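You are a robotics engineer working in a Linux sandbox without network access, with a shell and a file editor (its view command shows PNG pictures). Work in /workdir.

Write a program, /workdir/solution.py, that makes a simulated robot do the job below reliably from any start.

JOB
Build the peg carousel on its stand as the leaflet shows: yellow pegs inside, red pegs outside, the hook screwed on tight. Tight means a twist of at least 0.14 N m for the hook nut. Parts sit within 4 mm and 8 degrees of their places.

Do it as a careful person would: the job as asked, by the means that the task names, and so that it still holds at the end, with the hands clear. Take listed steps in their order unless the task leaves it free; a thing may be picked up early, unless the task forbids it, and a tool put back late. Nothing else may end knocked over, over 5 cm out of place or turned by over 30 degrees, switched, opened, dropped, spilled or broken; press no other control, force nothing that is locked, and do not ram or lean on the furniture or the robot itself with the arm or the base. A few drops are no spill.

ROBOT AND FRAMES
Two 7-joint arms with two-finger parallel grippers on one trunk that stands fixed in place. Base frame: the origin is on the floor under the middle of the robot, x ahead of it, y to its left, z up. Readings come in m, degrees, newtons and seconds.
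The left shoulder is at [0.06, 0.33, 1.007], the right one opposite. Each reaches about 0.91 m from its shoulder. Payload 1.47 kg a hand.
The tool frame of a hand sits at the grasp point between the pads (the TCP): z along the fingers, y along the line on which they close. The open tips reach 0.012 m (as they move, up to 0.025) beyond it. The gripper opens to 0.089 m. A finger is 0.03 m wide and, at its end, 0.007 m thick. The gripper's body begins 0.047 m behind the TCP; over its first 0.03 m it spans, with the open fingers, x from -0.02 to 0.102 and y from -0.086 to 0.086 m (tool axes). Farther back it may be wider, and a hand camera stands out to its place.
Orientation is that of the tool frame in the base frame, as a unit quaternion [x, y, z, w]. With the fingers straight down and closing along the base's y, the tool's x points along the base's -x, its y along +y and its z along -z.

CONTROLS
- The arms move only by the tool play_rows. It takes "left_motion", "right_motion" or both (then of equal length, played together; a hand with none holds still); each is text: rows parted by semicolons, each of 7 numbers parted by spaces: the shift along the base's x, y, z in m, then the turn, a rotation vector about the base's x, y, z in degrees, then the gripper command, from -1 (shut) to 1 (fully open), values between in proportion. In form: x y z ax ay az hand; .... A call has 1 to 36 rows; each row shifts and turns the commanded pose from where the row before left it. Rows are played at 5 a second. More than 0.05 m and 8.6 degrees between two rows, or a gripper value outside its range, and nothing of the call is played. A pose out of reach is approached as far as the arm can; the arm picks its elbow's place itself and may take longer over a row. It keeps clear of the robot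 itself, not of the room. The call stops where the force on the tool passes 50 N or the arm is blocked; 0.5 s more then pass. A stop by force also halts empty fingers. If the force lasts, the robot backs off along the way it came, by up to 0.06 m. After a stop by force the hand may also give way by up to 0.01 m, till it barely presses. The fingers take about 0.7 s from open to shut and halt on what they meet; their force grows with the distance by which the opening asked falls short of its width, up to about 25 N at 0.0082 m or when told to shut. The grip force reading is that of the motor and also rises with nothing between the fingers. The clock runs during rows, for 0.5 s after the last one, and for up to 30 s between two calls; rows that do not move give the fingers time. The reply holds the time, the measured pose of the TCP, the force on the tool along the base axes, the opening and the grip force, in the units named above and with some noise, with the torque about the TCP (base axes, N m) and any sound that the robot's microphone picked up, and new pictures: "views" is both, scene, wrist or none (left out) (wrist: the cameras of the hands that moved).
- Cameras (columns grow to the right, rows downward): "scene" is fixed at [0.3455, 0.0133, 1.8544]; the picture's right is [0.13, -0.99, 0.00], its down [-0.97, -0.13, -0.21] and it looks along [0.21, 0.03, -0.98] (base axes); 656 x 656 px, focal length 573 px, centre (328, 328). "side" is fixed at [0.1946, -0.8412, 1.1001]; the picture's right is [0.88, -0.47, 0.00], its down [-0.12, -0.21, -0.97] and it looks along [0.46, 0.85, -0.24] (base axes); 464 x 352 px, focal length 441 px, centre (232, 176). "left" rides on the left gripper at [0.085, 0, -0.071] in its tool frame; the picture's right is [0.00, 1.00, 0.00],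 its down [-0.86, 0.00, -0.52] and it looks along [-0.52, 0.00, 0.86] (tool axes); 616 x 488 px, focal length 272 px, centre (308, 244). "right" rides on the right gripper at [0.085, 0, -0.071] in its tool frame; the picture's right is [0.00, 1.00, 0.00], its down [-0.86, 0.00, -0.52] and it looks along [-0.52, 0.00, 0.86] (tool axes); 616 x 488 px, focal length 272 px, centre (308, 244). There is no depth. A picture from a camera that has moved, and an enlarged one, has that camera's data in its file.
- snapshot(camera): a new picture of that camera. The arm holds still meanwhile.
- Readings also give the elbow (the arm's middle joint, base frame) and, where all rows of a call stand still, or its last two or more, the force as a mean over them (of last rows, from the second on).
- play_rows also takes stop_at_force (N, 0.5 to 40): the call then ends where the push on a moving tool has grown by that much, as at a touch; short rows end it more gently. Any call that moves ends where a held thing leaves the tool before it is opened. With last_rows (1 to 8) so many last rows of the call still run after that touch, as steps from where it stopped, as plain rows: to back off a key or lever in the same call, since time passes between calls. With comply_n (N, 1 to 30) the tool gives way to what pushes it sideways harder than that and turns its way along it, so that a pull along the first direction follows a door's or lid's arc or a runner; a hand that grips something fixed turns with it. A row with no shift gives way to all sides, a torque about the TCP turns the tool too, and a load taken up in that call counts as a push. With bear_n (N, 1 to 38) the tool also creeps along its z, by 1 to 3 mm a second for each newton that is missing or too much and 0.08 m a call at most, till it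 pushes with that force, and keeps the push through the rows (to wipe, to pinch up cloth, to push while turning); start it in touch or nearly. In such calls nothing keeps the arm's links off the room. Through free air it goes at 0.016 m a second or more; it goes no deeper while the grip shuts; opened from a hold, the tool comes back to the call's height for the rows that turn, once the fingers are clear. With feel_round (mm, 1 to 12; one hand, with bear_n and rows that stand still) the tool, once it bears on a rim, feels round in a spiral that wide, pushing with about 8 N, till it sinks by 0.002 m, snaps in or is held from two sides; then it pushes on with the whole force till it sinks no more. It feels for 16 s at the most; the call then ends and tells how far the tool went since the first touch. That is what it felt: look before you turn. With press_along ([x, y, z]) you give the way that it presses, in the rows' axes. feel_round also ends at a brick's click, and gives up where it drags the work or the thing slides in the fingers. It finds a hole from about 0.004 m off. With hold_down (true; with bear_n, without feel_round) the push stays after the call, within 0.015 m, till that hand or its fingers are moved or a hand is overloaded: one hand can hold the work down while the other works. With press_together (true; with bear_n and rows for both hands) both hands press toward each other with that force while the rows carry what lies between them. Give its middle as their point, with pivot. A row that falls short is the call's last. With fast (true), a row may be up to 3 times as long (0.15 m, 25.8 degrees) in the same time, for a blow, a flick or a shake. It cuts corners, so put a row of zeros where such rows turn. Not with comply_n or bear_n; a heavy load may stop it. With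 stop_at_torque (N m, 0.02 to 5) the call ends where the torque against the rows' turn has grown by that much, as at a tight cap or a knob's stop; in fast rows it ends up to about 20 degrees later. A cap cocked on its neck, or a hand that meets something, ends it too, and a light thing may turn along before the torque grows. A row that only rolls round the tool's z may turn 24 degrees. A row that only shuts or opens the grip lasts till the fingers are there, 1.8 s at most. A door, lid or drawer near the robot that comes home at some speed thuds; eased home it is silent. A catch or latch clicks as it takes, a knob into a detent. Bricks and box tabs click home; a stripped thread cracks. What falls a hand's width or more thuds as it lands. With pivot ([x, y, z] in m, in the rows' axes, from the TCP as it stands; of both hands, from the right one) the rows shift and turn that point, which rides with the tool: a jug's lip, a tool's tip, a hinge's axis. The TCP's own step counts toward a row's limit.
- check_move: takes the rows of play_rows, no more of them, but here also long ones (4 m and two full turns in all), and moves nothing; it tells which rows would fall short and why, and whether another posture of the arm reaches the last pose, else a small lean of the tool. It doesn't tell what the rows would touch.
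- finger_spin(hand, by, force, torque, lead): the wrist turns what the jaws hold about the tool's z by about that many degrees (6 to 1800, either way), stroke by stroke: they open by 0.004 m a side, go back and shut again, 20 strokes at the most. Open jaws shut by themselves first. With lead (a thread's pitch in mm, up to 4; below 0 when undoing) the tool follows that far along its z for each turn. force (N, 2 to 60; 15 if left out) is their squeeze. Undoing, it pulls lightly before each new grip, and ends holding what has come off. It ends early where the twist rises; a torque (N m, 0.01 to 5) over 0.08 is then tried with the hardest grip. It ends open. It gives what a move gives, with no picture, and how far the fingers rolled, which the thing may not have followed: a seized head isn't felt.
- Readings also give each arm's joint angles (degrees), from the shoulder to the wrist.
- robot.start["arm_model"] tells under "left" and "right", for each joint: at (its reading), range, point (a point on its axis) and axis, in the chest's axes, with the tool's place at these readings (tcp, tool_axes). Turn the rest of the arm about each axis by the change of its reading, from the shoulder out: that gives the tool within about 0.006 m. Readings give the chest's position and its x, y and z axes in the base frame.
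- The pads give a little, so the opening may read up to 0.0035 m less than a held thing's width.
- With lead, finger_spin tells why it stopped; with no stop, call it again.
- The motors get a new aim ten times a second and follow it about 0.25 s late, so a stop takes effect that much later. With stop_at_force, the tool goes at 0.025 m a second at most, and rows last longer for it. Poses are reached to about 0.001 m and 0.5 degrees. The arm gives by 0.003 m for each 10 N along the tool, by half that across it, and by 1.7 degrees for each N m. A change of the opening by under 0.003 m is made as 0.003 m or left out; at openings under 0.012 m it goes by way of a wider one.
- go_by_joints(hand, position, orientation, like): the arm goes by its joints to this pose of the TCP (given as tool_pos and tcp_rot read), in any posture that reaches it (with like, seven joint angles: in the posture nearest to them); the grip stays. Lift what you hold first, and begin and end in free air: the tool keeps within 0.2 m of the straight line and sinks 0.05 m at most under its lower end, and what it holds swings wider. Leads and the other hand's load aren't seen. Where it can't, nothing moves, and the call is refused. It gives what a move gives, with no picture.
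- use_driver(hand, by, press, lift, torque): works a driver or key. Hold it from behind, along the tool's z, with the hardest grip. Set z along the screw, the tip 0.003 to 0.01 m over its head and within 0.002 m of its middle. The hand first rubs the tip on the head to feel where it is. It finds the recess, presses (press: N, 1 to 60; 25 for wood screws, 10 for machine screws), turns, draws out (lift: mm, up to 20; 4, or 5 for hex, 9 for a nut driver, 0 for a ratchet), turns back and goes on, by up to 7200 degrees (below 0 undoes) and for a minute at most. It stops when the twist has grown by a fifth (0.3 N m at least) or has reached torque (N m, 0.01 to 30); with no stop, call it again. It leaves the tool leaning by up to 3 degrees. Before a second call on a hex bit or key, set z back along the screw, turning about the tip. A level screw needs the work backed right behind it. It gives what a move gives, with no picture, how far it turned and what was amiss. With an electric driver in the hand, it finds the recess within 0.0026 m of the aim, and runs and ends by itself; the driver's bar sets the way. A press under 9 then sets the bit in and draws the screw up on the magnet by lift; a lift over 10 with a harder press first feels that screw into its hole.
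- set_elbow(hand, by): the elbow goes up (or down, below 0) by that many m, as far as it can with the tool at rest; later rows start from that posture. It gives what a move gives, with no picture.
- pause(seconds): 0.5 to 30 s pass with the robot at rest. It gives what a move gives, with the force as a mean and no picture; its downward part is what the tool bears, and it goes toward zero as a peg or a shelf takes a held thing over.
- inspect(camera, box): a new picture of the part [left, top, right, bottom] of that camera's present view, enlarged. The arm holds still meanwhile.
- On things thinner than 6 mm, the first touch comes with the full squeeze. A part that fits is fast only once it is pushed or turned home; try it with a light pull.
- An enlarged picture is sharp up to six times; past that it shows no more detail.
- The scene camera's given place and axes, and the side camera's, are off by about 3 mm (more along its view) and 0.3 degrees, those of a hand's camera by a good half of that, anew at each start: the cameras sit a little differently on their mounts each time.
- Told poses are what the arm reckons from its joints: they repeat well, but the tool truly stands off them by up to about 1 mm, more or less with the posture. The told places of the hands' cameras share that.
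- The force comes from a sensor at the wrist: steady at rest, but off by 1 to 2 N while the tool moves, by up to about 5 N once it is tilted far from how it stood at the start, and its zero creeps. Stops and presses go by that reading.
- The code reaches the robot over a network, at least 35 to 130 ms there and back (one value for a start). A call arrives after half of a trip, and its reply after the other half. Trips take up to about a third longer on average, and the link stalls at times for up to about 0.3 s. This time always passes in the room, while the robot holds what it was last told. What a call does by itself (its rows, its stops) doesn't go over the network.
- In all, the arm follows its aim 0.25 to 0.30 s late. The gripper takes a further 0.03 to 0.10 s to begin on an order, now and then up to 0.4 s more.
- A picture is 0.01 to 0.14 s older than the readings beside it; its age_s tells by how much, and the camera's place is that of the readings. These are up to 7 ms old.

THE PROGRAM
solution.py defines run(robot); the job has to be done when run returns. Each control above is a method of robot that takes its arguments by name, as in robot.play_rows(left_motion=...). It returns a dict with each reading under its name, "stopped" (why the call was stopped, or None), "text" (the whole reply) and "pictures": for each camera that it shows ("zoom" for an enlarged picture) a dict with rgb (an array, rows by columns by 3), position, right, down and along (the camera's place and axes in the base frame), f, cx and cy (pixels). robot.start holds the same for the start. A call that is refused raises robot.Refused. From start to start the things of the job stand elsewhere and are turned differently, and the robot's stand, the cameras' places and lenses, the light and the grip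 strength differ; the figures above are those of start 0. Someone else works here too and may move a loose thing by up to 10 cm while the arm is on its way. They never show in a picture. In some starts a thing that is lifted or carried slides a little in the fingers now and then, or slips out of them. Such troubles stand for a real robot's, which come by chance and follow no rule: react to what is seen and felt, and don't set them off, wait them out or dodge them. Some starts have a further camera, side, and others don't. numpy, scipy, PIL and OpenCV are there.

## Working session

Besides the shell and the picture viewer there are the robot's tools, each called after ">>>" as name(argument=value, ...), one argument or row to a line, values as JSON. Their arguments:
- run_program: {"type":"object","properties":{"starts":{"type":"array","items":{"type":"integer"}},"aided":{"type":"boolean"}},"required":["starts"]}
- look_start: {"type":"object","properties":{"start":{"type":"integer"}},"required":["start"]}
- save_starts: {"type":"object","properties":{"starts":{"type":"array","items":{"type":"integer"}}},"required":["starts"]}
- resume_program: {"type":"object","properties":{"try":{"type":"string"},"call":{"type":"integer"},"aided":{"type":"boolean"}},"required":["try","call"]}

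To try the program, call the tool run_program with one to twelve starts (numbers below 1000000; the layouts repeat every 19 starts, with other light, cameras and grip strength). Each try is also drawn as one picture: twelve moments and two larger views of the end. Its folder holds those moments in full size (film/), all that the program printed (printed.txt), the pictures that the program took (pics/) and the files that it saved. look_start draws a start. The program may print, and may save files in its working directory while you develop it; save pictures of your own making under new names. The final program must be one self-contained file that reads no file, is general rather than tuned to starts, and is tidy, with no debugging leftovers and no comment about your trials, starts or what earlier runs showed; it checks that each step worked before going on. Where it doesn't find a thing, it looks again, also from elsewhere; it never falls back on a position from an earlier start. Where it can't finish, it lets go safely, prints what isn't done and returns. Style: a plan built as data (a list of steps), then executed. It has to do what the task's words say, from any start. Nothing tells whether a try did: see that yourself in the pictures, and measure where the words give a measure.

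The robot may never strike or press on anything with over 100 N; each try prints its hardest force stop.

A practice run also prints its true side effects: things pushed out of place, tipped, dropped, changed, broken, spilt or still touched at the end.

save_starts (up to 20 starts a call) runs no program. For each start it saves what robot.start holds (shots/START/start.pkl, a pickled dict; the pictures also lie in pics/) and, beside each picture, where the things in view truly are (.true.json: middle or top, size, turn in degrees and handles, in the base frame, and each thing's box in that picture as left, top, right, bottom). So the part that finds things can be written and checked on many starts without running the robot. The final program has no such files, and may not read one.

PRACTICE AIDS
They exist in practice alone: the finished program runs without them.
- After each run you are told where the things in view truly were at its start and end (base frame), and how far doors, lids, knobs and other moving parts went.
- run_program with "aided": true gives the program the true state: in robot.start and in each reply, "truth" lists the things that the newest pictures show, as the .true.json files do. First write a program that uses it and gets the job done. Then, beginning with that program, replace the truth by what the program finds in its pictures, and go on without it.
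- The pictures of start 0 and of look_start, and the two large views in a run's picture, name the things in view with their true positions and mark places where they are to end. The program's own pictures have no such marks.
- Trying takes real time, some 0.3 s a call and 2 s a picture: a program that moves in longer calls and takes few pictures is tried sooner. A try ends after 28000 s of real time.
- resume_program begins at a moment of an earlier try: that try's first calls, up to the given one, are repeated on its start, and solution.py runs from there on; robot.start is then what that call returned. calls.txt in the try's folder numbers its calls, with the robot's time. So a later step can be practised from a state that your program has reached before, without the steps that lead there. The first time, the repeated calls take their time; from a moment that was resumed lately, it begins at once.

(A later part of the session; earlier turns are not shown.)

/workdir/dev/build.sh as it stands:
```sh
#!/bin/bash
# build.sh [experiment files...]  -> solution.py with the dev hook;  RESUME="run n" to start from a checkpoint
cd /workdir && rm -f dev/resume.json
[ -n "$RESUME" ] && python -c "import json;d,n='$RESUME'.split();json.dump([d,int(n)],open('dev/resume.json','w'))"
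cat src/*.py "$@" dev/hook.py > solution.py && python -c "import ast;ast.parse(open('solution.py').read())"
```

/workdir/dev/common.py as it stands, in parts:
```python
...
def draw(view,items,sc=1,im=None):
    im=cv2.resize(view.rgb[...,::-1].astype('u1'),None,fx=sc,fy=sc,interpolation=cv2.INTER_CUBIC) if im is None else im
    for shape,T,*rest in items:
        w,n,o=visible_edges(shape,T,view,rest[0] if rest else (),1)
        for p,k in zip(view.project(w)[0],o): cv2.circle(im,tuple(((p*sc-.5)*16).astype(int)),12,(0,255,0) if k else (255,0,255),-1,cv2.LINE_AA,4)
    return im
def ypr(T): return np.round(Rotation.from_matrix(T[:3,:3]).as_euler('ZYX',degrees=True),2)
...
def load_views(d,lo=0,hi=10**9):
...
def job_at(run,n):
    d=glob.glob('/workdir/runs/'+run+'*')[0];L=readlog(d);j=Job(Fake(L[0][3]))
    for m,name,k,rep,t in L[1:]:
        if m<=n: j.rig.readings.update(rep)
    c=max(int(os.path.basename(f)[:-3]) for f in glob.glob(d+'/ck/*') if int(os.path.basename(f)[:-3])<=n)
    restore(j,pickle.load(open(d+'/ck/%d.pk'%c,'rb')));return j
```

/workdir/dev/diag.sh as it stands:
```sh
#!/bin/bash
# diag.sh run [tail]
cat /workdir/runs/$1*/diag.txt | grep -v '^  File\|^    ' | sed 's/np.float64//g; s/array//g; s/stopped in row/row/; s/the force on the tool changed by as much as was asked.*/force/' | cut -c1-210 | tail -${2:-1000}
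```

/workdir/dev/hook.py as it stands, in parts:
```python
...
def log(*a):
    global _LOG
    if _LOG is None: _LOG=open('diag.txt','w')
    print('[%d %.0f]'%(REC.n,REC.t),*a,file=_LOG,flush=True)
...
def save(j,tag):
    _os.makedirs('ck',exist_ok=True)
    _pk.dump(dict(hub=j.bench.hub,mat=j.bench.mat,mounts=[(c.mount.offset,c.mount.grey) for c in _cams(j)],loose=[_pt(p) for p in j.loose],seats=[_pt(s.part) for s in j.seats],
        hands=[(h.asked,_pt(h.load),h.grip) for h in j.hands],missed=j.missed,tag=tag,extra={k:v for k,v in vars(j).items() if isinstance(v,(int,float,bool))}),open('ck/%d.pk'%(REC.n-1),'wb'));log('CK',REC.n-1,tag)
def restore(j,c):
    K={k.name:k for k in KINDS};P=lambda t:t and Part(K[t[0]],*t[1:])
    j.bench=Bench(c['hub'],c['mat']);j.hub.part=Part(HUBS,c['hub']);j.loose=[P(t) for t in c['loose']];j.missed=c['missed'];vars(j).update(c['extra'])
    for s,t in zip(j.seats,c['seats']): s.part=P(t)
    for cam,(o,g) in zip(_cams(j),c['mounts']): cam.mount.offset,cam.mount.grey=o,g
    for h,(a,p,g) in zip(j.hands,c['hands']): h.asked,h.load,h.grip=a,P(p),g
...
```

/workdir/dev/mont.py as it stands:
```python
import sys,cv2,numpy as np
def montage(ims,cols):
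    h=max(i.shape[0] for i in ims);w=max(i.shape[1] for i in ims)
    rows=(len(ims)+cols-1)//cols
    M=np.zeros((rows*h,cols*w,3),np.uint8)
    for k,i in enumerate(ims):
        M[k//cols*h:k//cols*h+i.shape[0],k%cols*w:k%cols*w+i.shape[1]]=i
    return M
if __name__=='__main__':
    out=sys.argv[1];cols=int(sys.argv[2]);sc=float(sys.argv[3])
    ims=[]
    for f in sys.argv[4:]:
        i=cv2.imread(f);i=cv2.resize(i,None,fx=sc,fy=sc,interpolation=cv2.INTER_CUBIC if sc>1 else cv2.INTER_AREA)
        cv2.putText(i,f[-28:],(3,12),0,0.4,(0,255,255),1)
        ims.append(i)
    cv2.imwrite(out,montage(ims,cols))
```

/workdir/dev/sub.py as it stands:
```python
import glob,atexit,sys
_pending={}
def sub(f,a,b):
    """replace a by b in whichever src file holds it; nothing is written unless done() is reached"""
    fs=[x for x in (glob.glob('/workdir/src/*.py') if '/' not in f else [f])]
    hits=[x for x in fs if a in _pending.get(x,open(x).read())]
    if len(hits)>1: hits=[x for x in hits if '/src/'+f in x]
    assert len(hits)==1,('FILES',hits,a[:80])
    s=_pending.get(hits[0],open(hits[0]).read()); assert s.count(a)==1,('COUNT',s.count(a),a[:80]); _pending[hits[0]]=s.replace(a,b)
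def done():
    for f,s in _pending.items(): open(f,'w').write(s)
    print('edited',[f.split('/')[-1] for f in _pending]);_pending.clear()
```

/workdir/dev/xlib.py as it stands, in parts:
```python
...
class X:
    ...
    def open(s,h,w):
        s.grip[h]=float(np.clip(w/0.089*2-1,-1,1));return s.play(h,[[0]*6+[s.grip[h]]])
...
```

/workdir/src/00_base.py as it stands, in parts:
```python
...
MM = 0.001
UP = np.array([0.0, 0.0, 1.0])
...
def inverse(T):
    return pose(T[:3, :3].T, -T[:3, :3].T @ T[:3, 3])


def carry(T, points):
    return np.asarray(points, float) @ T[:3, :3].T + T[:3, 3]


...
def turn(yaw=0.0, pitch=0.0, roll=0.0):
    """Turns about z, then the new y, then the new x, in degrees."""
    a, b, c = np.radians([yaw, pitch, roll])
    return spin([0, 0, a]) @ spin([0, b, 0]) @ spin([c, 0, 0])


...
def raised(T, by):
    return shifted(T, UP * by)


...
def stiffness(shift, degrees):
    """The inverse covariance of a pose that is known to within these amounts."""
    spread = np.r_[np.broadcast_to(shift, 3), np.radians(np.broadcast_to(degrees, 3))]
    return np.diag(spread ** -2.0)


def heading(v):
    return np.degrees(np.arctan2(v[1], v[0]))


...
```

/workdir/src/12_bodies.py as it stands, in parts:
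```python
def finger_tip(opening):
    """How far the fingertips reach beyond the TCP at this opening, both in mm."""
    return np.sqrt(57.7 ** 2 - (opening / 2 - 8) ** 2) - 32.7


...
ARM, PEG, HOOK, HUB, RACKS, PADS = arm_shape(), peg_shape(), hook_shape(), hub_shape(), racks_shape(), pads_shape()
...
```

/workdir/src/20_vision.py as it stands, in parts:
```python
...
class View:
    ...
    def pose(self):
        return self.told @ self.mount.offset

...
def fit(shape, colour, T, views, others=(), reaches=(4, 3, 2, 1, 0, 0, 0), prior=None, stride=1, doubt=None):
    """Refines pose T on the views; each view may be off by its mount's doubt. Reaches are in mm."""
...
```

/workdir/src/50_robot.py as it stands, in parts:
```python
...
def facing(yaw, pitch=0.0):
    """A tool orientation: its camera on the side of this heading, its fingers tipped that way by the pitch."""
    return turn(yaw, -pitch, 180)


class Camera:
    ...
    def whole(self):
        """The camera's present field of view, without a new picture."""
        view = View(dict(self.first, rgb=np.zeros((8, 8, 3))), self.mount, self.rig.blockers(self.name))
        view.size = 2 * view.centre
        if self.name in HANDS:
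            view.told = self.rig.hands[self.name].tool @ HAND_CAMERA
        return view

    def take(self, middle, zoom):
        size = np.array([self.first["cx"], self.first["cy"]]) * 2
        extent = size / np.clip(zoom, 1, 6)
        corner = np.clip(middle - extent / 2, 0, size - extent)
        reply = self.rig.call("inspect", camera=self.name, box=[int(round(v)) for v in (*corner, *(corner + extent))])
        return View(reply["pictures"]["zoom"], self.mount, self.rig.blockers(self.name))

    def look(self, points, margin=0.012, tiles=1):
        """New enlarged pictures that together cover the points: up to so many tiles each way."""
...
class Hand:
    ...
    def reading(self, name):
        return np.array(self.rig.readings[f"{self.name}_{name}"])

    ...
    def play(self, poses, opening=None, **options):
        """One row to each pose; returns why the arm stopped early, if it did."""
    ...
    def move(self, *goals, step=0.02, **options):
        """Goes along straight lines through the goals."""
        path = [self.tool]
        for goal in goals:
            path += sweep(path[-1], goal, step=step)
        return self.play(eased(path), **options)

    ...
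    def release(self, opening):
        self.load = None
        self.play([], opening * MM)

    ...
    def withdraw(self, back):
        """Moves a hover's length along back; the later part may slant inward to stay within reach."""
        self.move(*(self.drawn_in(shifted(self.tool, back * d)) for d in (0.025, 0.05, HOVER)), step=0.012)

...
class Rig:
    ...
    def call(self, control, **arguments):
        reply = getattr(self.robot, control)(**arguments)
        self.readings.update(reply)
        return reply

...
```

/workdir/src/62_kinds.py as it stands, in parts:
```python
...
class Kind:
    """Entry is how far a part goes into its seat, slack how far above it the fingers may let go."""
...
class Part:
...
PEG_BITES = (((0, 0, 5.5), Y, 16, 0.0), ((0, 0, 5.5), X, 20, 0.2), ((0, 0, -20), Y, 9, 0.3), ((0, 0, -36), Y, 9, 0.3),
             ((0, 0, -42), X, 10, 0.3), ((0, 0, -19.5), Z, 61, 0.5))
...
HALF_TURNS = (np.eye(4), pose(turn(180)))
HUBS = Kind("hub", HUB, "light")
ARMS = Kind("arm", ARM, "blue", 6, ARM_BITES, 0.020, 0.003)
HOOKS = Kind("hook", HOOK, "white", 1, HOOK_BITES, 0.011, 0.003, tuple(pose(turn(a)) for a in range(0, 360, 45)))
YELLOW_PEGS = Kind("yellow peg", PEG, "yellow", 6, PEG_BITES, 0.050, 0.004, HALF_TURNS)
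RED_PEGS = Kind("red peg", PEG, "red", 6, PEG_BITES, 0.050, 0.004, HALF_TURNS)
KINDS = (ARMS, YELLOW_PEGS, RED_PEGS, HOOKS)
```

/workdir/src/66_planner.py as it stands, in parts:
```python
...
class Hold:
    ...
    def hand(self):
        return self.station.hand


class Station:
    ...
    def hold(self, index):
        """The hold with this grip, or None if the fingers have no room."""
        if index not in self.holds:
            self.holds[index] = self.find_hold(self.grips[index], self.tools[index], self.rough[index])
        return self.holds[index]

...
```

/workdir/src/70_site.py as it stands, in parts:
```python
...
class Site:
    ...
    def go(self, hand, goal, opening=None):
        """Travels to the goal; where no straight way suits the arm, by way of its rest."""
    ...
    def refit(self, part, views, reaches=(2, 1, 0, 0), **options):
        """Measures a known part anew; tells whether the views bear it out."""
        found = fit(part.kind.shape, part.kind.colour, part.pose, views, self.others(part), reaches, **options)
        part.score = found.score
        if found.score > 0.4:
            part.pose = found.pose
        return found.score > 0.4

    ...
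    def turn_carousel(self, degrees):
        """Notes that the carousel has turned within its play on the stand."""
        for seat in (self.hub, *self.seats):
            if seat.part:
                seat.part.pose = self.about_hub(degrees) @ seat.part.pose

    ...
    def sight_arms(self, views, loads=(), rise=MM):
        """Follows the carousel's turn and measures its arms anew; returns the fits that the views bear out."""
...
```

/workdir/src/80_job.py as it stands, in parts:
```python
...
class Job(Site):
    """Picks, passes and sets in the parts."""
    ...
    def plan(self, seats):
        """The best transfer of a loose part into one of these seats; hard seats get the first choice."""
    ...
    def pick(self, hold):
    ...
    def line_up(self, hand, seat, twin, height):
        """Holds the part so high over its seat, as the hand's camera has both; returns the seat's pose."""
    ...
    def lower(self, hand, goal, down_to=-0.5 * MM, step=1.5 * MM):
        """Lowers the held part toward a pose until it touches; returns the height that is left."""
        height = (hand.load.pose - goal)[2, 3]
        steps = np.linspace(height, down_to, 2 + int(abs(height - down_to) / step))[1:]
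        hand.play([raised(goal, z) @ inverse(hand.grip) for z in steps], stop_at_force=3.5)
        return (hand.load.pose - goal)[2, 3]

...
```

View /workdir/dev/m1.png

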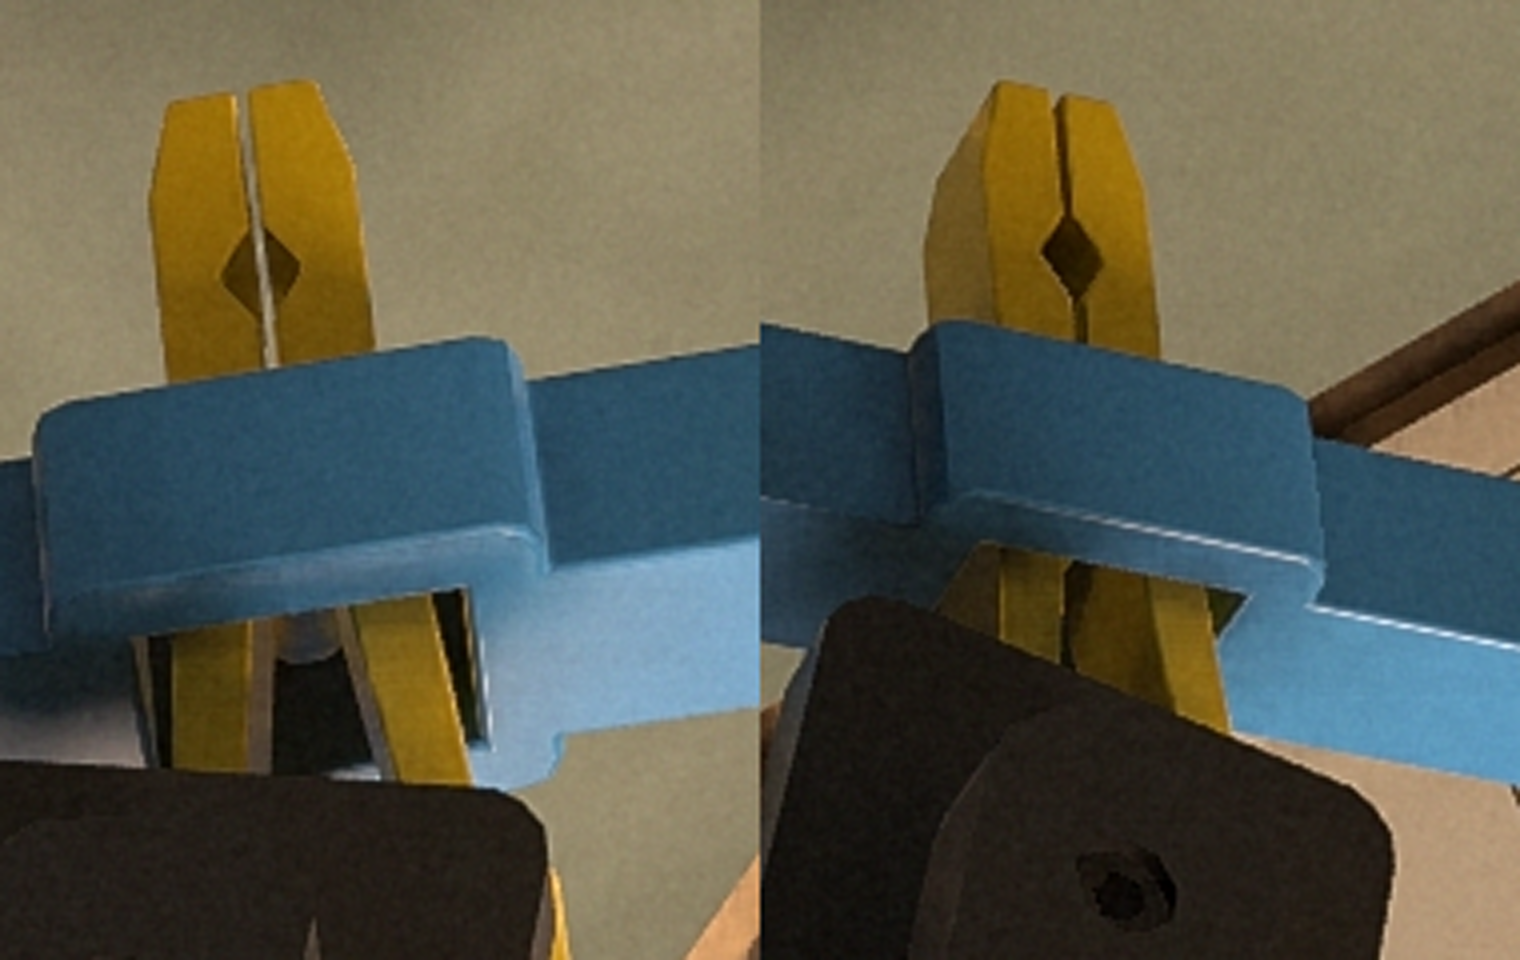

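```bash
cd /workdir && cat > dev/x12.py <<'EOF'
def run(robot):
    j=Job(robot);L=j.rig.hands['left'];R=j.rig.hands['right'];R.asked=0
    R.play([],0.028);robot.pause(seconds=1)
    R.camera.take(R.camera.whole().centre,2)
    R.withdraw(UP)
    R.camera.take(R.camera.whole().centre,2)
EOF
RESUME="023_start0 282" dev/build.sh dev/x12.py && echo ok
```

```text
ok
```

>>> resume_program(
  try="024_start0",
  call=293,
)

```text
start 0: the program ran to its end; ended at 606 s after 5 calls; force stops 0; side effects: none; picture: runs/026_start0/film.png
truly, at the start (base frame, m): carousel arm middle [0.788, 0.211, 0.756], turned 65.0 degrees; hanging peg middle [0.485, -0.372, 0.77], turned -31.0 degrees; hanging peg middle [0.663, -0.309, 0.779], turned 42.0 degrees; carousel arm middle [0.531, 0.239, 0.754], turned 161.0 degrees; hanging peg middle [0.718, -0.161, 0.779], turned -52.0 degrees; hanging peg middle [0.737, -0.261, 0.779], turned 159.0 degrees; carousel arm middle [0.712, 0.311, 0.771], turned 6.0 degrees; hanging peg middle [0.62, -0.43, 0.779], turned -54.0 degrees; hanging peg middle [0.523, -0.034, 0.779], turned 48.0 degrees; carousel arm middle [0.675, 0.258, 0.768], turned 0.0 degrees; hanging peg middle [0.58, -0.419, 0.779], turned -84.0 degrees; hanging peg middle [0.542, -0.294, 0.779], turned 74.0 degrees; carousel arm middle [0.613, 0.421, 0.756], turned 172.0 degrees; hanging peg middle [0.732, -0.113, 0.779], turned 92.0 degrees; hanging peg middle [0.744, -0.329, 0.779], turned -150.0 degrees; carousel arm middle [0.626, 0.107, 0.756], turned 12.0 degrees
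truly, at the end (base frame, m): carousel arm middle [0.613, -0.043, 0.815], turned -154.0 degrees; hanging peg middle [0.485, -0.372, 0.77], turned -31.0 degrees; hanging peg middle [0.663, -0.309, 0.779], turned 42.0 degrees; carousel arm middle [0.618, 0.032, 0.815], turned 146.0 degrees; hanging peg middle [0.748, 0.024, 0.827], turned 27.0 degrees; hanging peg middle [0.737, -0.261, 0.779], turned 159.0 degrees; carousel arm middle [0.675, -0.084, 0.815], turned -94.0 degrees; hanging peg middle [0.62, -0.43, 0.779], turned -54.0 degrees; hanging peg middle [0.523, -0.034, 0.779], turned 48.0 degrees; carousel arm middle [0.686, 0.064, 0.815], turned 86.0 degrees; hanging peg middle [0.58, -0.419, 0.779], turned -84.0 degrees; hanging peg middle [0.542, -0.294, 0.779], turned 74.0 degrees; carousel arm middle [0.742, -0.052, 0.815], turned -34.0 degrees; hanging peg middle [0.732, -0.113, 0.779], turned 92.0 degrees; hanging peg middle [0.744, -0.329, 0.779], turned -150.0 degrees; carousel arm middle [0.746, 0.024, 0.815], turned 27.0 degrees
real 6 s, cpu 0 s, calls 288
```

```bash
cd /workdir && cat > dev/x12.py <<'EOF'
def run(robot):
    j=Job(robot);L=j.rig.hands['left'];R=j.rig.hands['right'];R.asked=0
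    T0=R.tool
    for k in range(22):
        j.rig.call('play_rows',right_motion='0 0 -0.001 0 0 0 -1;0 0 0 0 0 0 -1;0 0 0 0 0 0 -1')
        F=R.reading('contact_force');log(k,((R.tool-T0)[:3,3]*1e3).round(1),F,R.reading('torque'))
        if k%3==2: R.camera.take(R.camera.whole().centre,1.5)
        if np.linalg.norm(F)>14: break
    R.camera.take(R.camera.whole().centre,1.5)
EOF
RESUME="023_start0 282" dev/build.sh dev/x12.py && echo ok
```

```text
ok
```

>>> resume_program(
  try="024_start0",
  call=293,
)

```text
start 0: the program ran to its end; ended at 629 s after 30 calls; force stops 0; side effects: carousel yellow1 is still touched; carousel arm5 is still touched; picture: runs/027_start0/film.png
truly, at the start (base frame, m): carousel arm middle [0.788, 0.211, 0.756], turned 65.0 degrees; hanging peg middle [0.485, -0.372, 0.77], turned -31.0 degrees; hanging peg middle [0.663, -0.309, 0.779], turned 42.0 degrees; carousel arm middle [0.531, 0.239, 0.754], turned 161.0 degrees; hanging peg middle [0.718, -0.161, 0.779], turned -52.0 degrees; hanging peg middle [0.737, -0.261, 0.779], turned 159.0 degrees; carousel arm middle [0.712, 0.311, 0.771], turned 6.0 degrees; hanging peg middle [0.62, -0.43, 0.779], turned -54.0 degrees; hanging peg middle [0.523, -0.034, 0.779], turned 48.0 degrees; carousel arm middle [0.675, 0.258, 0.768], turned 0.0 degrees; hanging peg middle [0.58, -0.419, 0.779], turned -84.0 degrees; hanging peg middle [0.542, -0.294, 0.779], turned 74.0 degrees; carousel arm middle [0.613, 0.421, 0.756], turned 172.0 degrees; hanging peg middle [0.732, -0.113, 0.779], turned 92.0 degrees; hanging peg middle [0.744, -0.329, 0.779], turned -150.0 degrees; carousel arm middle [0.626, 0.107, 0.756], turned 12.0 degrees
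truly, at the end (base frame, m): carousel arm middle [0.616, -0.044, 0.82], turned -152.0 degrees; hanging peg middle [0.485, -0.372, 0.77], turned -31.0 degrees; hanging peg middle [0.663, -0.309, 0.779], turned 42.0 degrees; carousel arm middle [0.619, 0.031, 0.818], turned 147.0 degrees; hanging peg middle [0.749, 0.025, 0.808], turned 27.0 degrees; hanging peg middle [0.737, -0.261, 0.779], turned 159.0 degrees; carousel arm middle [0.68, -0.084, 0.818], turned -91.0 degrees; hanging peg middle [0.62, -0.43, 0.779], turned -54.0 degrees; hanging peg middle [0.523, -0.034, 0.779], turned 48.0 degrees; carousel arm middle [0.684, 0.065, 0.812], turned 88.0 degrees; hanging peg middle [0.58, -0.419, 0.779], turned -84.0 degrees; hanging peg middle [0.542, -0.294, 0.779], turned 74.0 degrees; carousel arm middle [0.745, -0.048, 0.812], turned -31.0 degrees; hanging peg middle [0.732, -0.113, 0.779], turned 92.0 degrees; hanging peg middle [0.744, -0.329, 0.779], turned -150.0 degrees; carousel arm middle [0.748, 0.024, 0.809], turned 27.0 degrees
real 110 s, cpu 0 s, calls 313
```

```bash
cd /workdir && dev/diag.sh 027
```

```text
[284 602] 0 [ 0.   0.  -0.2] [0.  0.4 1.8] [-0.04  0.01 -0.02]
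[285 604] 1 [ 0.   0.  -0.9] [0.  0.5 2.7] [-0.04  0.01 -0.01]
[286 605] 2 [-0.3  0.1 -1.3] [1.5 1.3 3. ] [ 0.   -0.07 -0.01]
[288 606] 3 [ 0.2  0.4 -2.4] [0.8 1.  3.3] [-0.05  0.01 -0.01]
[289 608] 4 [ 0.1  0.  -3.5] [0.4 1.  3.1] [-0.04 -0.05 -0.02]
[290 609] 5 [-0.1  0.3 -3.7] [1.5 1.5 3.3] [-0.03 -0.06 -0.02]
[292 610] 6 [ 0.   0.  -5.1] [1.4 2.  3.1] [-0.02 -0.08 -0.02]
[293 611] 7 [ 0.   0.  -5.7] [1.3 1.6 3.5] [-0.05 -0.08 -0.03]
[294 613] 8 [ 0.   0.2 -6.2] [1.2 1.6 3.6] [-0.06 -0.08 -0.03]
[296 614] 9 [ 0.2  0.2 -8.3] [0.8 1.2 3.3] [-0.05 -0.04 -0.02]
[297 615] 10 [ 0.   0.6 -8.9] [1.3 1.5 3.5] [-0.06 -0.06 -0.02]
[298 616] 11 [ 0.1 -0.1 -9.8] [1.7 1.9 3.5] [-0.03 -0.05 -0.01]
[300 618] 12 [  0.1   0.2 -10.4] [1.7 1.7 3.7] [-0.06 -0.04 -0.02]
[301 619] 13 [  0.    0.5 -11.7] [1.8 1.6 3.6] [-0.02 -0.06 -0.01]
[302 620] 14 [  0.1  -0.3 -12.6] [2.1 2.2 3.5] [-0.01 -0.05 -0.02]
[304 621] 15 [ -0.2  -0.2 -15.4] [0.9 0.9 2.2] [-0.04 -0.03 -0.02]
[305 623] 16 [  0.1   0.2 -16. ] [1.2 1.3 2.8] [-0.06 -0.05 -0.02]
[306 624] 17 [ -0.3   0.2 -16.7] [2.2 1.7 2.9] [-0.02 -0.09 -0.01]
[308 625] 18 [ -0.2   0.  -17.1] [2.4 1.6 3. ] [-0.02 -0.07 -0.01]
[309 626] 19 [  0.3   0.8 -17.8] [0.6 1.4 4.4] [-0.05 -0.05 -0.02]
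[310 628] 20 [  0.2   0.4 -17.4] [2.5 2.3 4.1] [ 0.   -0.09 -0.03]
[312 629] 21 [  0.5   0.6 -18. ] [1.7 2.  5.4] [-0.02 -0.04 -0.03]
```

```bash
cd /workdir && cat > /tmp/t.py <<'EOF'
exec(open('/workdir/dev/common.py').read())
j=job_at('023',282)
rig,V=load_views('runs/027_start0')
j.turn_carousel(0)
hub=j.bench.hub
arms=[Part(ARMS,pose(turn(a),hub[:3,3])@pose(None,(.022,0,0))) for a in (27,86,-34)]
ims=[]
for v in V:
    v.mount=j.hands[1].camera.mount
    out=[]
    for a in arms:
        f=fit(ARM,'blue',a.pose,[v],[],(4,3,2,1,0,0,0),stiffness((2*MM,2*MM,3*MM),(3,3,2)),doubt=.1*MM);a.pose=f.pose
        out.append('%.2f z%.1f %s'%(f.score,(carry(a.pose,(.054,0,.012))[2]-hub[2,3]-.012)*1e3,ypr(a.pose).round(1)))
    print(v.n,*out)
    ims.append(draw(v,[a.body for a in arms]))
cv2.imwrite('dev/m1.png',montage([ims[0],ims[2],ims[-1]],3))
EOF
python /tmp/t.py
```

```text
286 0.67 z-0.7 [27.2  2.8 -0.1] 0.84 z0.4 [86.4  1.1  1.9] 0.96 z-0.5 [-33.5   0.7  -1.8]
290 0.65 z-1.2 [27.1  3.4 -0.3] 0.84 z0.5 [86.9  1.5  2.6] 0.94 z-0.6 [-32.8   0.7  -2.4]
294 0.66 z-2.0 [26.9  4.  -0.4] 0.83 z0.2 [87.4  1.8  2.9] 0.95 z-1.0 [-32.3   0.7  -2.7]
298 0.64 z-2.2 [26.6  4.4  0.3] 0.82 z0.7 [87.8  2.   3.4] 0.93 z-1.6 [-32.    1.1  -2.9]
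302 0.67 z-2.7 [26.5  4.9  0.9] 0.79 z0.5 [88.4  2.3  3.7] 0.94 z-1.8 [-31.4   1.1  -3.2]
306 0.67 z-3.4 [26.8  4.4  0.6] 0.76 z-1.5 [89.   2.7  3.6] 0.92 z-2.7 [-31.    1.   -3.5]
310 0.67 z-4.1 [26.6  4.9  0.5] 0.81 z-2.2 [88.6  2.6  4.4] 0.93 z-2.9 [-30.7   1.3  -4.1]
312 0.65 z-4.8 [26.6  5.3  0.4] 0.82 z-2.6 [88.6  2.6  4.9] 0.93 z-3.3 [-30.6   1.6  -4.5]
```

View /workdir/dev/m1.png

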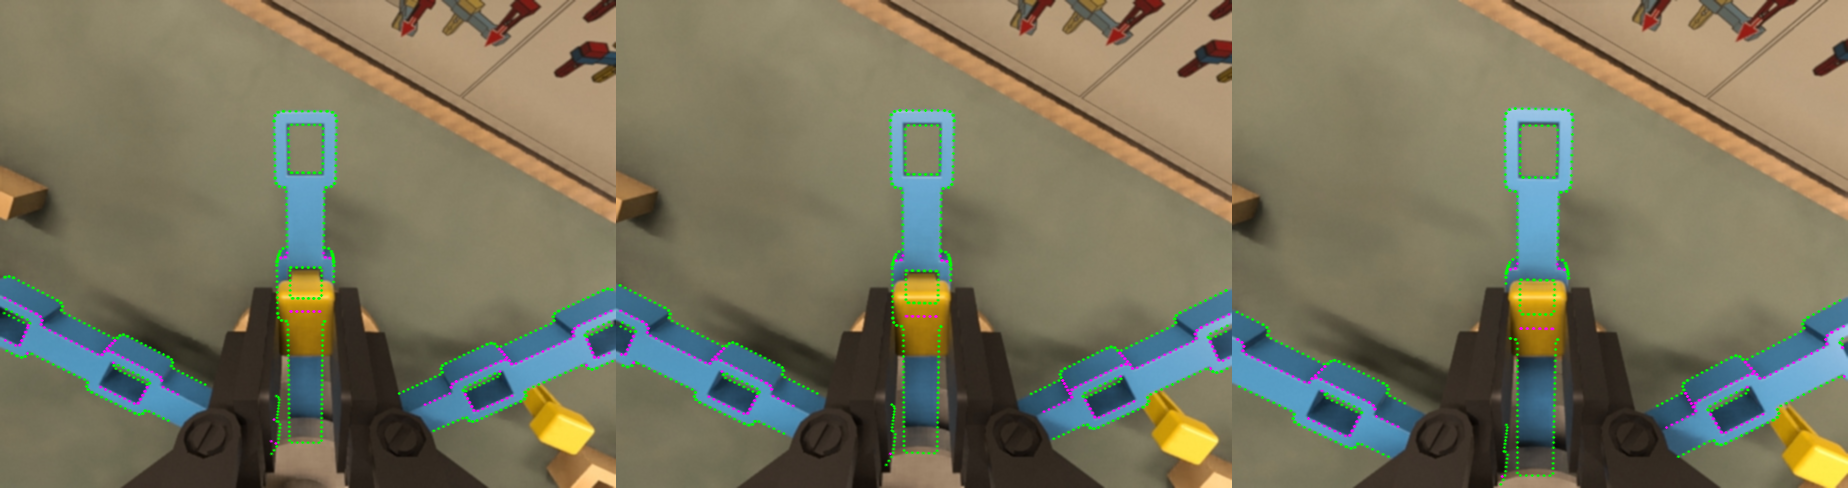

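```bash
cd /workdir && cat > /tmp/e.py <<'EOF'
exec(open('dev/sub.py').read())
sub('62','YELLOW_PEGS = Kind("yellow peg", PEG, "yellow", 6, PEG_BITES, 0.050, 0.004, HALF_TURNS)','YELLOW_PEGS = Kind("yellow peg", PEG, "yellow", 6, PEG_BITES, 0.050, 0.020, HALF_TURNS)')
sub('62','RED_PEGS = Kind("red peg", PEG, "red", 6, PEG_BITES, 0.050, 0.004, HALF_TURNS)','RED_PEGS = Kind("red peg", PEG, "red", 6, PEG_BITES, 0.050, 0.020, HALF_TURNS)')
done()
EOF
python /tmp/e.py; cat > dev/x11.py <<'EOF'
def truth(j):
    t=j.rig.call('snapshot',camera='scene').get('truth') or []
    if not hasattr(j,'once'): j.once=1;log(str(t)[:300])
    hub=j.bench.hub[:3,3];P=np.array([x['middle'] for x in t if 'arm' in str(x) and x.get('middle')])
    c=np.linalg.lstsq(np.c_[P[:,:2]-hub[:2],np.ones(len(P))],P[:,2],rcond=None)[0]
    return 'tilt %.1f z %.1f n%d'%(np.degrees(np.hypot(*c[:2])),(c[2]-.815)*1e3,len(P)),[x['middle'] for x in t if 'peg' in str(x) and x['middle'][2]>.79]
def run(robot):
    j=Job(robot);hand=j.rig.hands['right']
    j.turn_carousel(4)
    for arm,found in j.sight_arms(hand.camera.look(j.spokes)).items(): arm.pose=found.pose
    seat=min(j.groups['the outer holes'],key=lambda s:s.pose[1,3])
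    tr=j.plan([seat]);hand=j.pick(tr.pick);hold=tr.place;part=hand.load
    twin = inverse(seat.pose) @ raised(hold.station.pose, -seat.kind.slack)
    j.go(hand, raised(seat.pose @ twin, .059) @ inverse(hand.grip))
    goal=j.line_up(hand,seat,twin,.057);save(j,'lined')
    j.lower(hand,goal,.02,2*MM);save(j,'in');log(truth(j))
    seat.part=part;part.pose=raised(goal,.016);hand.release(hold.opening);hand.move(raised(hand.tool,.03));
    j.refit(part,hand.camera.look(part.corners),prior=stiffness(1*MM,2));hand.play([],0);save(j,'above');log(truth(j))
    tool=pose(hand.tool[:3,:3],goal[:3,3]+UP*.011-hand.tool[:3,2]*finger_tip(0)*MM)
    tool=pose(facing(heading(hand.tool[:,0])),goal[:3,3]+UP*(.011+finger_tip(0)*MM))
    hand.move(raised(tool,.025))
    for z in (17,12,7,2,-2,-6,-9,-12):
        hand.play([raised(tool,h) for h in np.linspace((hand.tool-tool)[2,3],z*MM,4)[1:]])
        F=hand.reading('contact_force');log(z,((hand.tool-tool)[:3,3]*1e3).round(1),F,truth(j))
        if F[2]>8: break
    hand.move(raised(tool,.04));log(truth(j))
EOF
RESUME="023_start0 282" dev/build.sh dev/x11.py && echo ok
```

```text
edited ['62_kinds.py']
ok
```

>>> resume_program(
  try="023_start0",
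  call=282,
  aided=true,
)

```text
start 0: the program crashed; ended at 598 s after 12 calls; force stops 0; side effects: carousel red1 is still touched; picture: runs/028_start0/film.png
truly, at the start (base frame, m): carousel arm middle [0.788, 0.211, 0.756], turned 65.0 degrees; hanging peg middle [0.485, -0.372, 0.77], turned -31.0 degrees; hanging peg middle [0.663, -0.309, 0.779], turned 42.0 degrees; carousel arm middle [0.531, 0.239, 0.754], turned 161.0 degrees; hanging peg middle [0.718, -0.161, 0.779], turned -52.0 degrees; hanging peg middle [0.737, -0.261, 0.779], turned 159.0 degrees; carousel arm middle [0.712, 0.311, 0.771], turned 6.0 degrees; hanging peg middle [0.62, -0.43, 0.779], turned -54.0 degrees; hanging peg middle [0.523, -0.034, 0.779], turned 48.0 degrees; carousel arm middle [0.675, 0.258, 0.768], turned 0.0 degrees; hanging peg middle [0.58, -0.419, 0.779], turned -84.0 degrees; hanging peg middle [0.542, -0.294, 0.779], turned 74.0 degrees; carousel arm middle [0.613, 0.421, 0.756], turned 172.0 degrees; hanging peg middle [0.732, -0.113, 0.779], turned 92.0 degrees; hanging peg middle [0.744, -0.329, 0.779], turned -150.0 degrees; carousel arm middle [0.626, 0.107, 0.756], turned 12.0 degrees
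truly, at the end (base frame, m): carousel arm middle [0.613, -0.042, 0.815], turned -154.0 degrees; hanging peg middle [0.485, -0.372, 0.77], turned -31.0 degrees; hanging peg middle [0.663, -0.309, 0.779], turned 42.0 degrees; carousel arm middle [0.619, 0.032, 0.815], turned 146.0 degrees; hanging peg middle [0.718, -0.161, 0.779], turned -52.0 degrees; hanging peg middle [0.672, -0.131, 0.829], turned 86.0 degrees; carousel arm middle [0.675, -0.084, 0.815], turned -94.0 degrees; hanging peg middle [0.62, -0.43, 0.779], turned -54.0 degrees; hanging peg middle [0.523, -0.034, 0.779], turned 48.0 degrees; carousel arm middle [0.686, 0.064, 0.815], turned 86.0 degrees; hanging peg middle [0.58, -0.419, 0.779], turned -84.0 degrees; hanging peg middle [0.542, -0.294, 0.779], turned 74.0 degrees; carousel arm middle [0.742, -0.052, 0.815], turned -34.0 degrees; hanging peg middle [0.732, -0.113, 0.779], turned 92.0 degrees; hanging peg middle [0.744, -0.329, 0.779], turned -150.0 degrees; carousel arm middle [0.747, 0.023, 0.815], turned 27.0 degrees
real 31 s, cpu 3 s, calls 295
Traceback (most recent call last):
  File "solution.py", line 2170, in run
    try: _run(REC)
         ~~~~^^^^^
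  File "solution.py", line 2064, in run
    j.lower(hand,goal,.02,2*MM);save(j,'in');log(truth(j))
                                                 ~~~~~^^^
  File "solution.py", line 2053, in truth
    c=np.linalg.lstsq(np.c_[P[:,:2]-hub[:2],np.ones(len(P))],P[:,2],rcond=None)[0]
                            ~^^^^^^
IndexError: too many indices for array: array is 1-dimensional, but 2 were indexed
```

```bash
cd /workdir && dev/diag.sh 028
```

```text
[284 577]    spokes 0.73633486 -9.0 [0.    0.    0.009]
[284 577]    arms [(0.16, 227), (0.92, 219), (0.84, 227), (0.97, 228), (0.31, 238), (0.94, 134)]
[284 577] plan ('red peg', ([ 0.737, -0.262,  0.799]), ([-21.,   0.,  -0.]), 'r [0, 0, 6] ax1 f-1 p15 op14 lean15 c0.3', '->', -98, 'r [0, 0, 6] ax1 f-1 p15 op14 lean13 c0.3', []) 1.9s
[286 582]    refit red peg 0.94 77 [-0.4  0.   0.1  0.2 -0.3  0.5]
[289 586]    seized 16.0 [-0.2  0.3  0. ] 24.9
[292 592]    in hand 0.86 [ 0.5 -0.2 -0.2  0.5 -0.1  0.2]
[292 592]    host [0.13, 0.83] 113 [-1.4  1.5  0.9 -0.4 -0.6  4. ]
[293 593]    lined up 0.83 [-1.8  8.5  1.9 -0.4 -0.6  4. ] left [-1.1 -0.3 56.7  0.   0.4  0.2]
[293 593] CK 292 lined
[294 598]    lowered, left 21.0 [ 0.3 -0.2 -0.1] [-0.04  0.01 -0.03]
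[294 598] CK 293 in
[295 598] [{'name': 'carousel arm', 'centre': [0.613, -0.042, 0.815], 'size': [0.119, 0.019, 0.032], 'yaw': -154.0, 'tilt': 0, 'foot_top_z': [0.798, 0.831]}, {'name': 'hanging peg', 'centre': [0.485, -0.372, 0.
[295 598] Traceback (most recent call last):
IndexError: too many indices for :  is 1-dimensional, but 2 were indexed
```

```bash
cd /workdir && python - <<'EOF'
s=open('dev/hook.py').read()
s=s.replace("_pk.dump(dict(hub=j.bench.hub,","_pk.dump(dict(hubpart=j.hub.part.pose,hub=j.bench.hub,").replace("j.hub.part=Part(HUBS,c['hub'])","j.hub.part=Part(HUBS,c.get('hubpart',c['hub']@pose(turn(-4))))")
open('dev/hook.py','w').write(s)
EOF
cat > dev/xt.py <<'EOF'
def truth(j):
    t=j.rig.call('snapshot',camera='scene').get('truth') or []
    hub=j.bench.hub[:3,3];P=np.array([x['centre'] for x in t if 'arm' in x['name']])
    c=np.linalg.lstsq(np.c_[P[:,:2]-hub[:2],np.ones(len(P))],P[:,2],rcond=None)[0]
    out=[]
    for x in t:
        if 'peg' in x['name'] and x['centre'][2]>.79:
            p=np.array(x['centre']);out.append(round((p[2]+.0195-.016-np.r_[p[:2]-hub[:2],1]@c)*1e3,1))
    return 'tilt %.1f z %.1f n%d'%(np.degrees(np.hypot(*c[:2])),(c[2]-.815)*1e3,len(P)),'gap',out
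EOF
cat > dev/x11.py <<'EOF'
def run(robot):
    j=Job(robot);hand=j.rig.hands['right'];part=hand.load
    goal=raised(part.pose,-.021);log(truth(j))
    hand.release(30);hand.move(raised(hand.tool,.03));hand.play([],0);log(truth(j))
    tool=pose(facing(heading(hand.tool[:,0])),goal[:3,3]+UP*(.011+finger_tip(0)*MM))
    hand.move(raised(tool,.025));save(j,'above')
    for z in (17,12,7,2,-2,-6,-9,-12):
        hand.play([raised(tool,h) for h in np.linspace((hand.tool-tool)[2,3],z*MM,4)[1:]])
        F=hand.reading('contact_force');log(z,((hand.tool-tool)[:3,3]*1e3).round(1),F,truth(j))
        if F[2]>8: break
    hand.move(raised(tool,.04));log(truth(j))
EOF
RESUME="028_start0 293" dev/build.sh dev/xt.py dev/x11.py && echo ok
```

```text
ok
```

>>> resume_program(
  try="028_start0",
  call=293,
  aided=true,
)

```text
start 0: the program ran to its end; ended at 615 s after 24 calls; force stops 0; side effects: none; picture: runs/029_start0/film.png
truly, at the start (base frame, m): carousel arm middle [0.788, 0.211, 0.756], turned 65.0 degrees; hanging peg middle [0.485, -0.372, 0.77], turned -31.0 degrees; hanging peg middle [0.663, -0.309, 0.779], turned 42.0 degrees; carousel arm middle [0.531, 0.239, 0.754], turned 161.0 degrees; hanging peg middle [0.718, -0.161, 0.779], turned -52.0 degrees; hanging peg middle [0.737, -0.261, 0.779], turned 159.0 degrees; carousel arm middle [0.712, 0.311, 0.771], turned 6.0 degrees; hanging peg middle [0.62, -0.43, 0.779], turned -54.0 degrees; hanging peg middle [0.523, -0.034, 0.779], turned 48.0 degrees; carousel arm middle [0.675, 0.258, 0.768], turned 0.0 degrees; hanging peg middle [0.58, -0.419, 0.779], turned -84.0 degrees; hanging peg middle [0.542, -0.294, 0.779], turned 74.0 degrees; carousel arm middle [0.613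, 0.421, 0.756], turned 172.0 degrees; hanging peg middle [0.732, -0.113, 0.779], turned 92.0 degrees; hanging peg middle [0.744, -0.329, 0.779], turned -150.0 degrees; carousel arm middle [0.626, 0.107, 0.756], turned 12.0 degrees
truly, at the end (base frame, m): carousel arm middle [0.615, -0.046, 0.815], turned -151.0 degrees; hanging peg middle [0.485, -0.372, 0.77], turned -31.0 degrees; hanging peg middle [0.663, -0.309, 0.779], turned 42.0 degrees; carousel arm middle [0.615, 0.028, 0.815], turned 150.0 degrees; hanging peg middle [0.718, -0.161, 0.779], turned -52.0 degrees; hanging peg middle [0.677, -0.133, 0.812], turned 86.0 degrees; carousel arm middle [0.679, -0.084, 0.815], turned -91.0 degrees; hanging peg middle [0.62, -0.43, 0.779], turned -54.0 degrees; hanging peg middle [0.523, -0.034, 0.779], turned 48.0 degrees; carousel arm middle [0.68, 0.065, 0.815], turned 90.0 degrees; hanging peg middle [0.58, -0.419, 0.779], turned -84.0 degrees; hanging peg middle [0.542, -0.294, 0.779], turned 74.0 degrees; carousel arm middle [0.745, -0.044, 0.815], turned -27.0 degrees; hanging peg middle [0.732, -0.113, 0.779], turned 92.0 degrees; hanging peg middle [0.744, -0.329, 0.779], turned -150.0 degrees; carousel arm middle [0.744, 0.029, 0.815], turned 31.0 degrees
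real 61 s, cpu 1 s, calls 318
```

```bash
cd /workdir && dev/diag.sh 029
```

```text
[295 598] ('tilt 0.0 z 0.0 n6', 'gap', [(17.5)])
[299 601] ('tilt 0.0 z 0.0 n6', 'gap', [(14.5)])
[300 603] CK 299 above
[302 604] 17 [ 0.3  0.1 17.1] [0.1 0.1 0.6] ('tilt 0.3 z -0.2 n6', 'gap', [(14.2)])
[304 605] 12 [-0.2 -0.1 12.9] [0.4 0.  2.1] ('tilt 1.2 z -0.3 n6', 'gap', [(12.3)])
[306 607] 7 [-0.2  0.   6.9] [ 0.  -0.8  2.4] ('tilt 1.5 z 0.0 n6', 'gap', [(6.8)])
[308 608] 2 [-0.  -0.4  2.3] [ 0.3 -0.5  2.3] ('tilt 2.3 z 0.4 n6', 'gap', [(4.1)])
[310 609] -2 [-0.3  0.4 -2.4] [0.1 0.3 2.3] ('tilt 2.6 z 0.6 n6', 'gap', [(-0.5)])
[312 611] -6 [ 0.7 -0.6 -4.4] [ 0.2 -0.3  2.9] ('tilt 3.3 z 0.9 n6', 'gap', [(-1.2)])
[314 612] -9 [ 1.1 -1.8 -7.7] [ 0.4 -2.1  5.5] ('tilt 5.4 z 1.5 n6', 'gap', [(-1.2)])
[316 613] -12 [  1.   -1.5 -11. ] [ 1.2 -3.8  6.6] ('tilt 7.4 z 2.4 n6', 'gap', [(-0.8)])
[318 615] ('tilt 0.0 z 0.0 n6', 'gap', [(0.5)])
```

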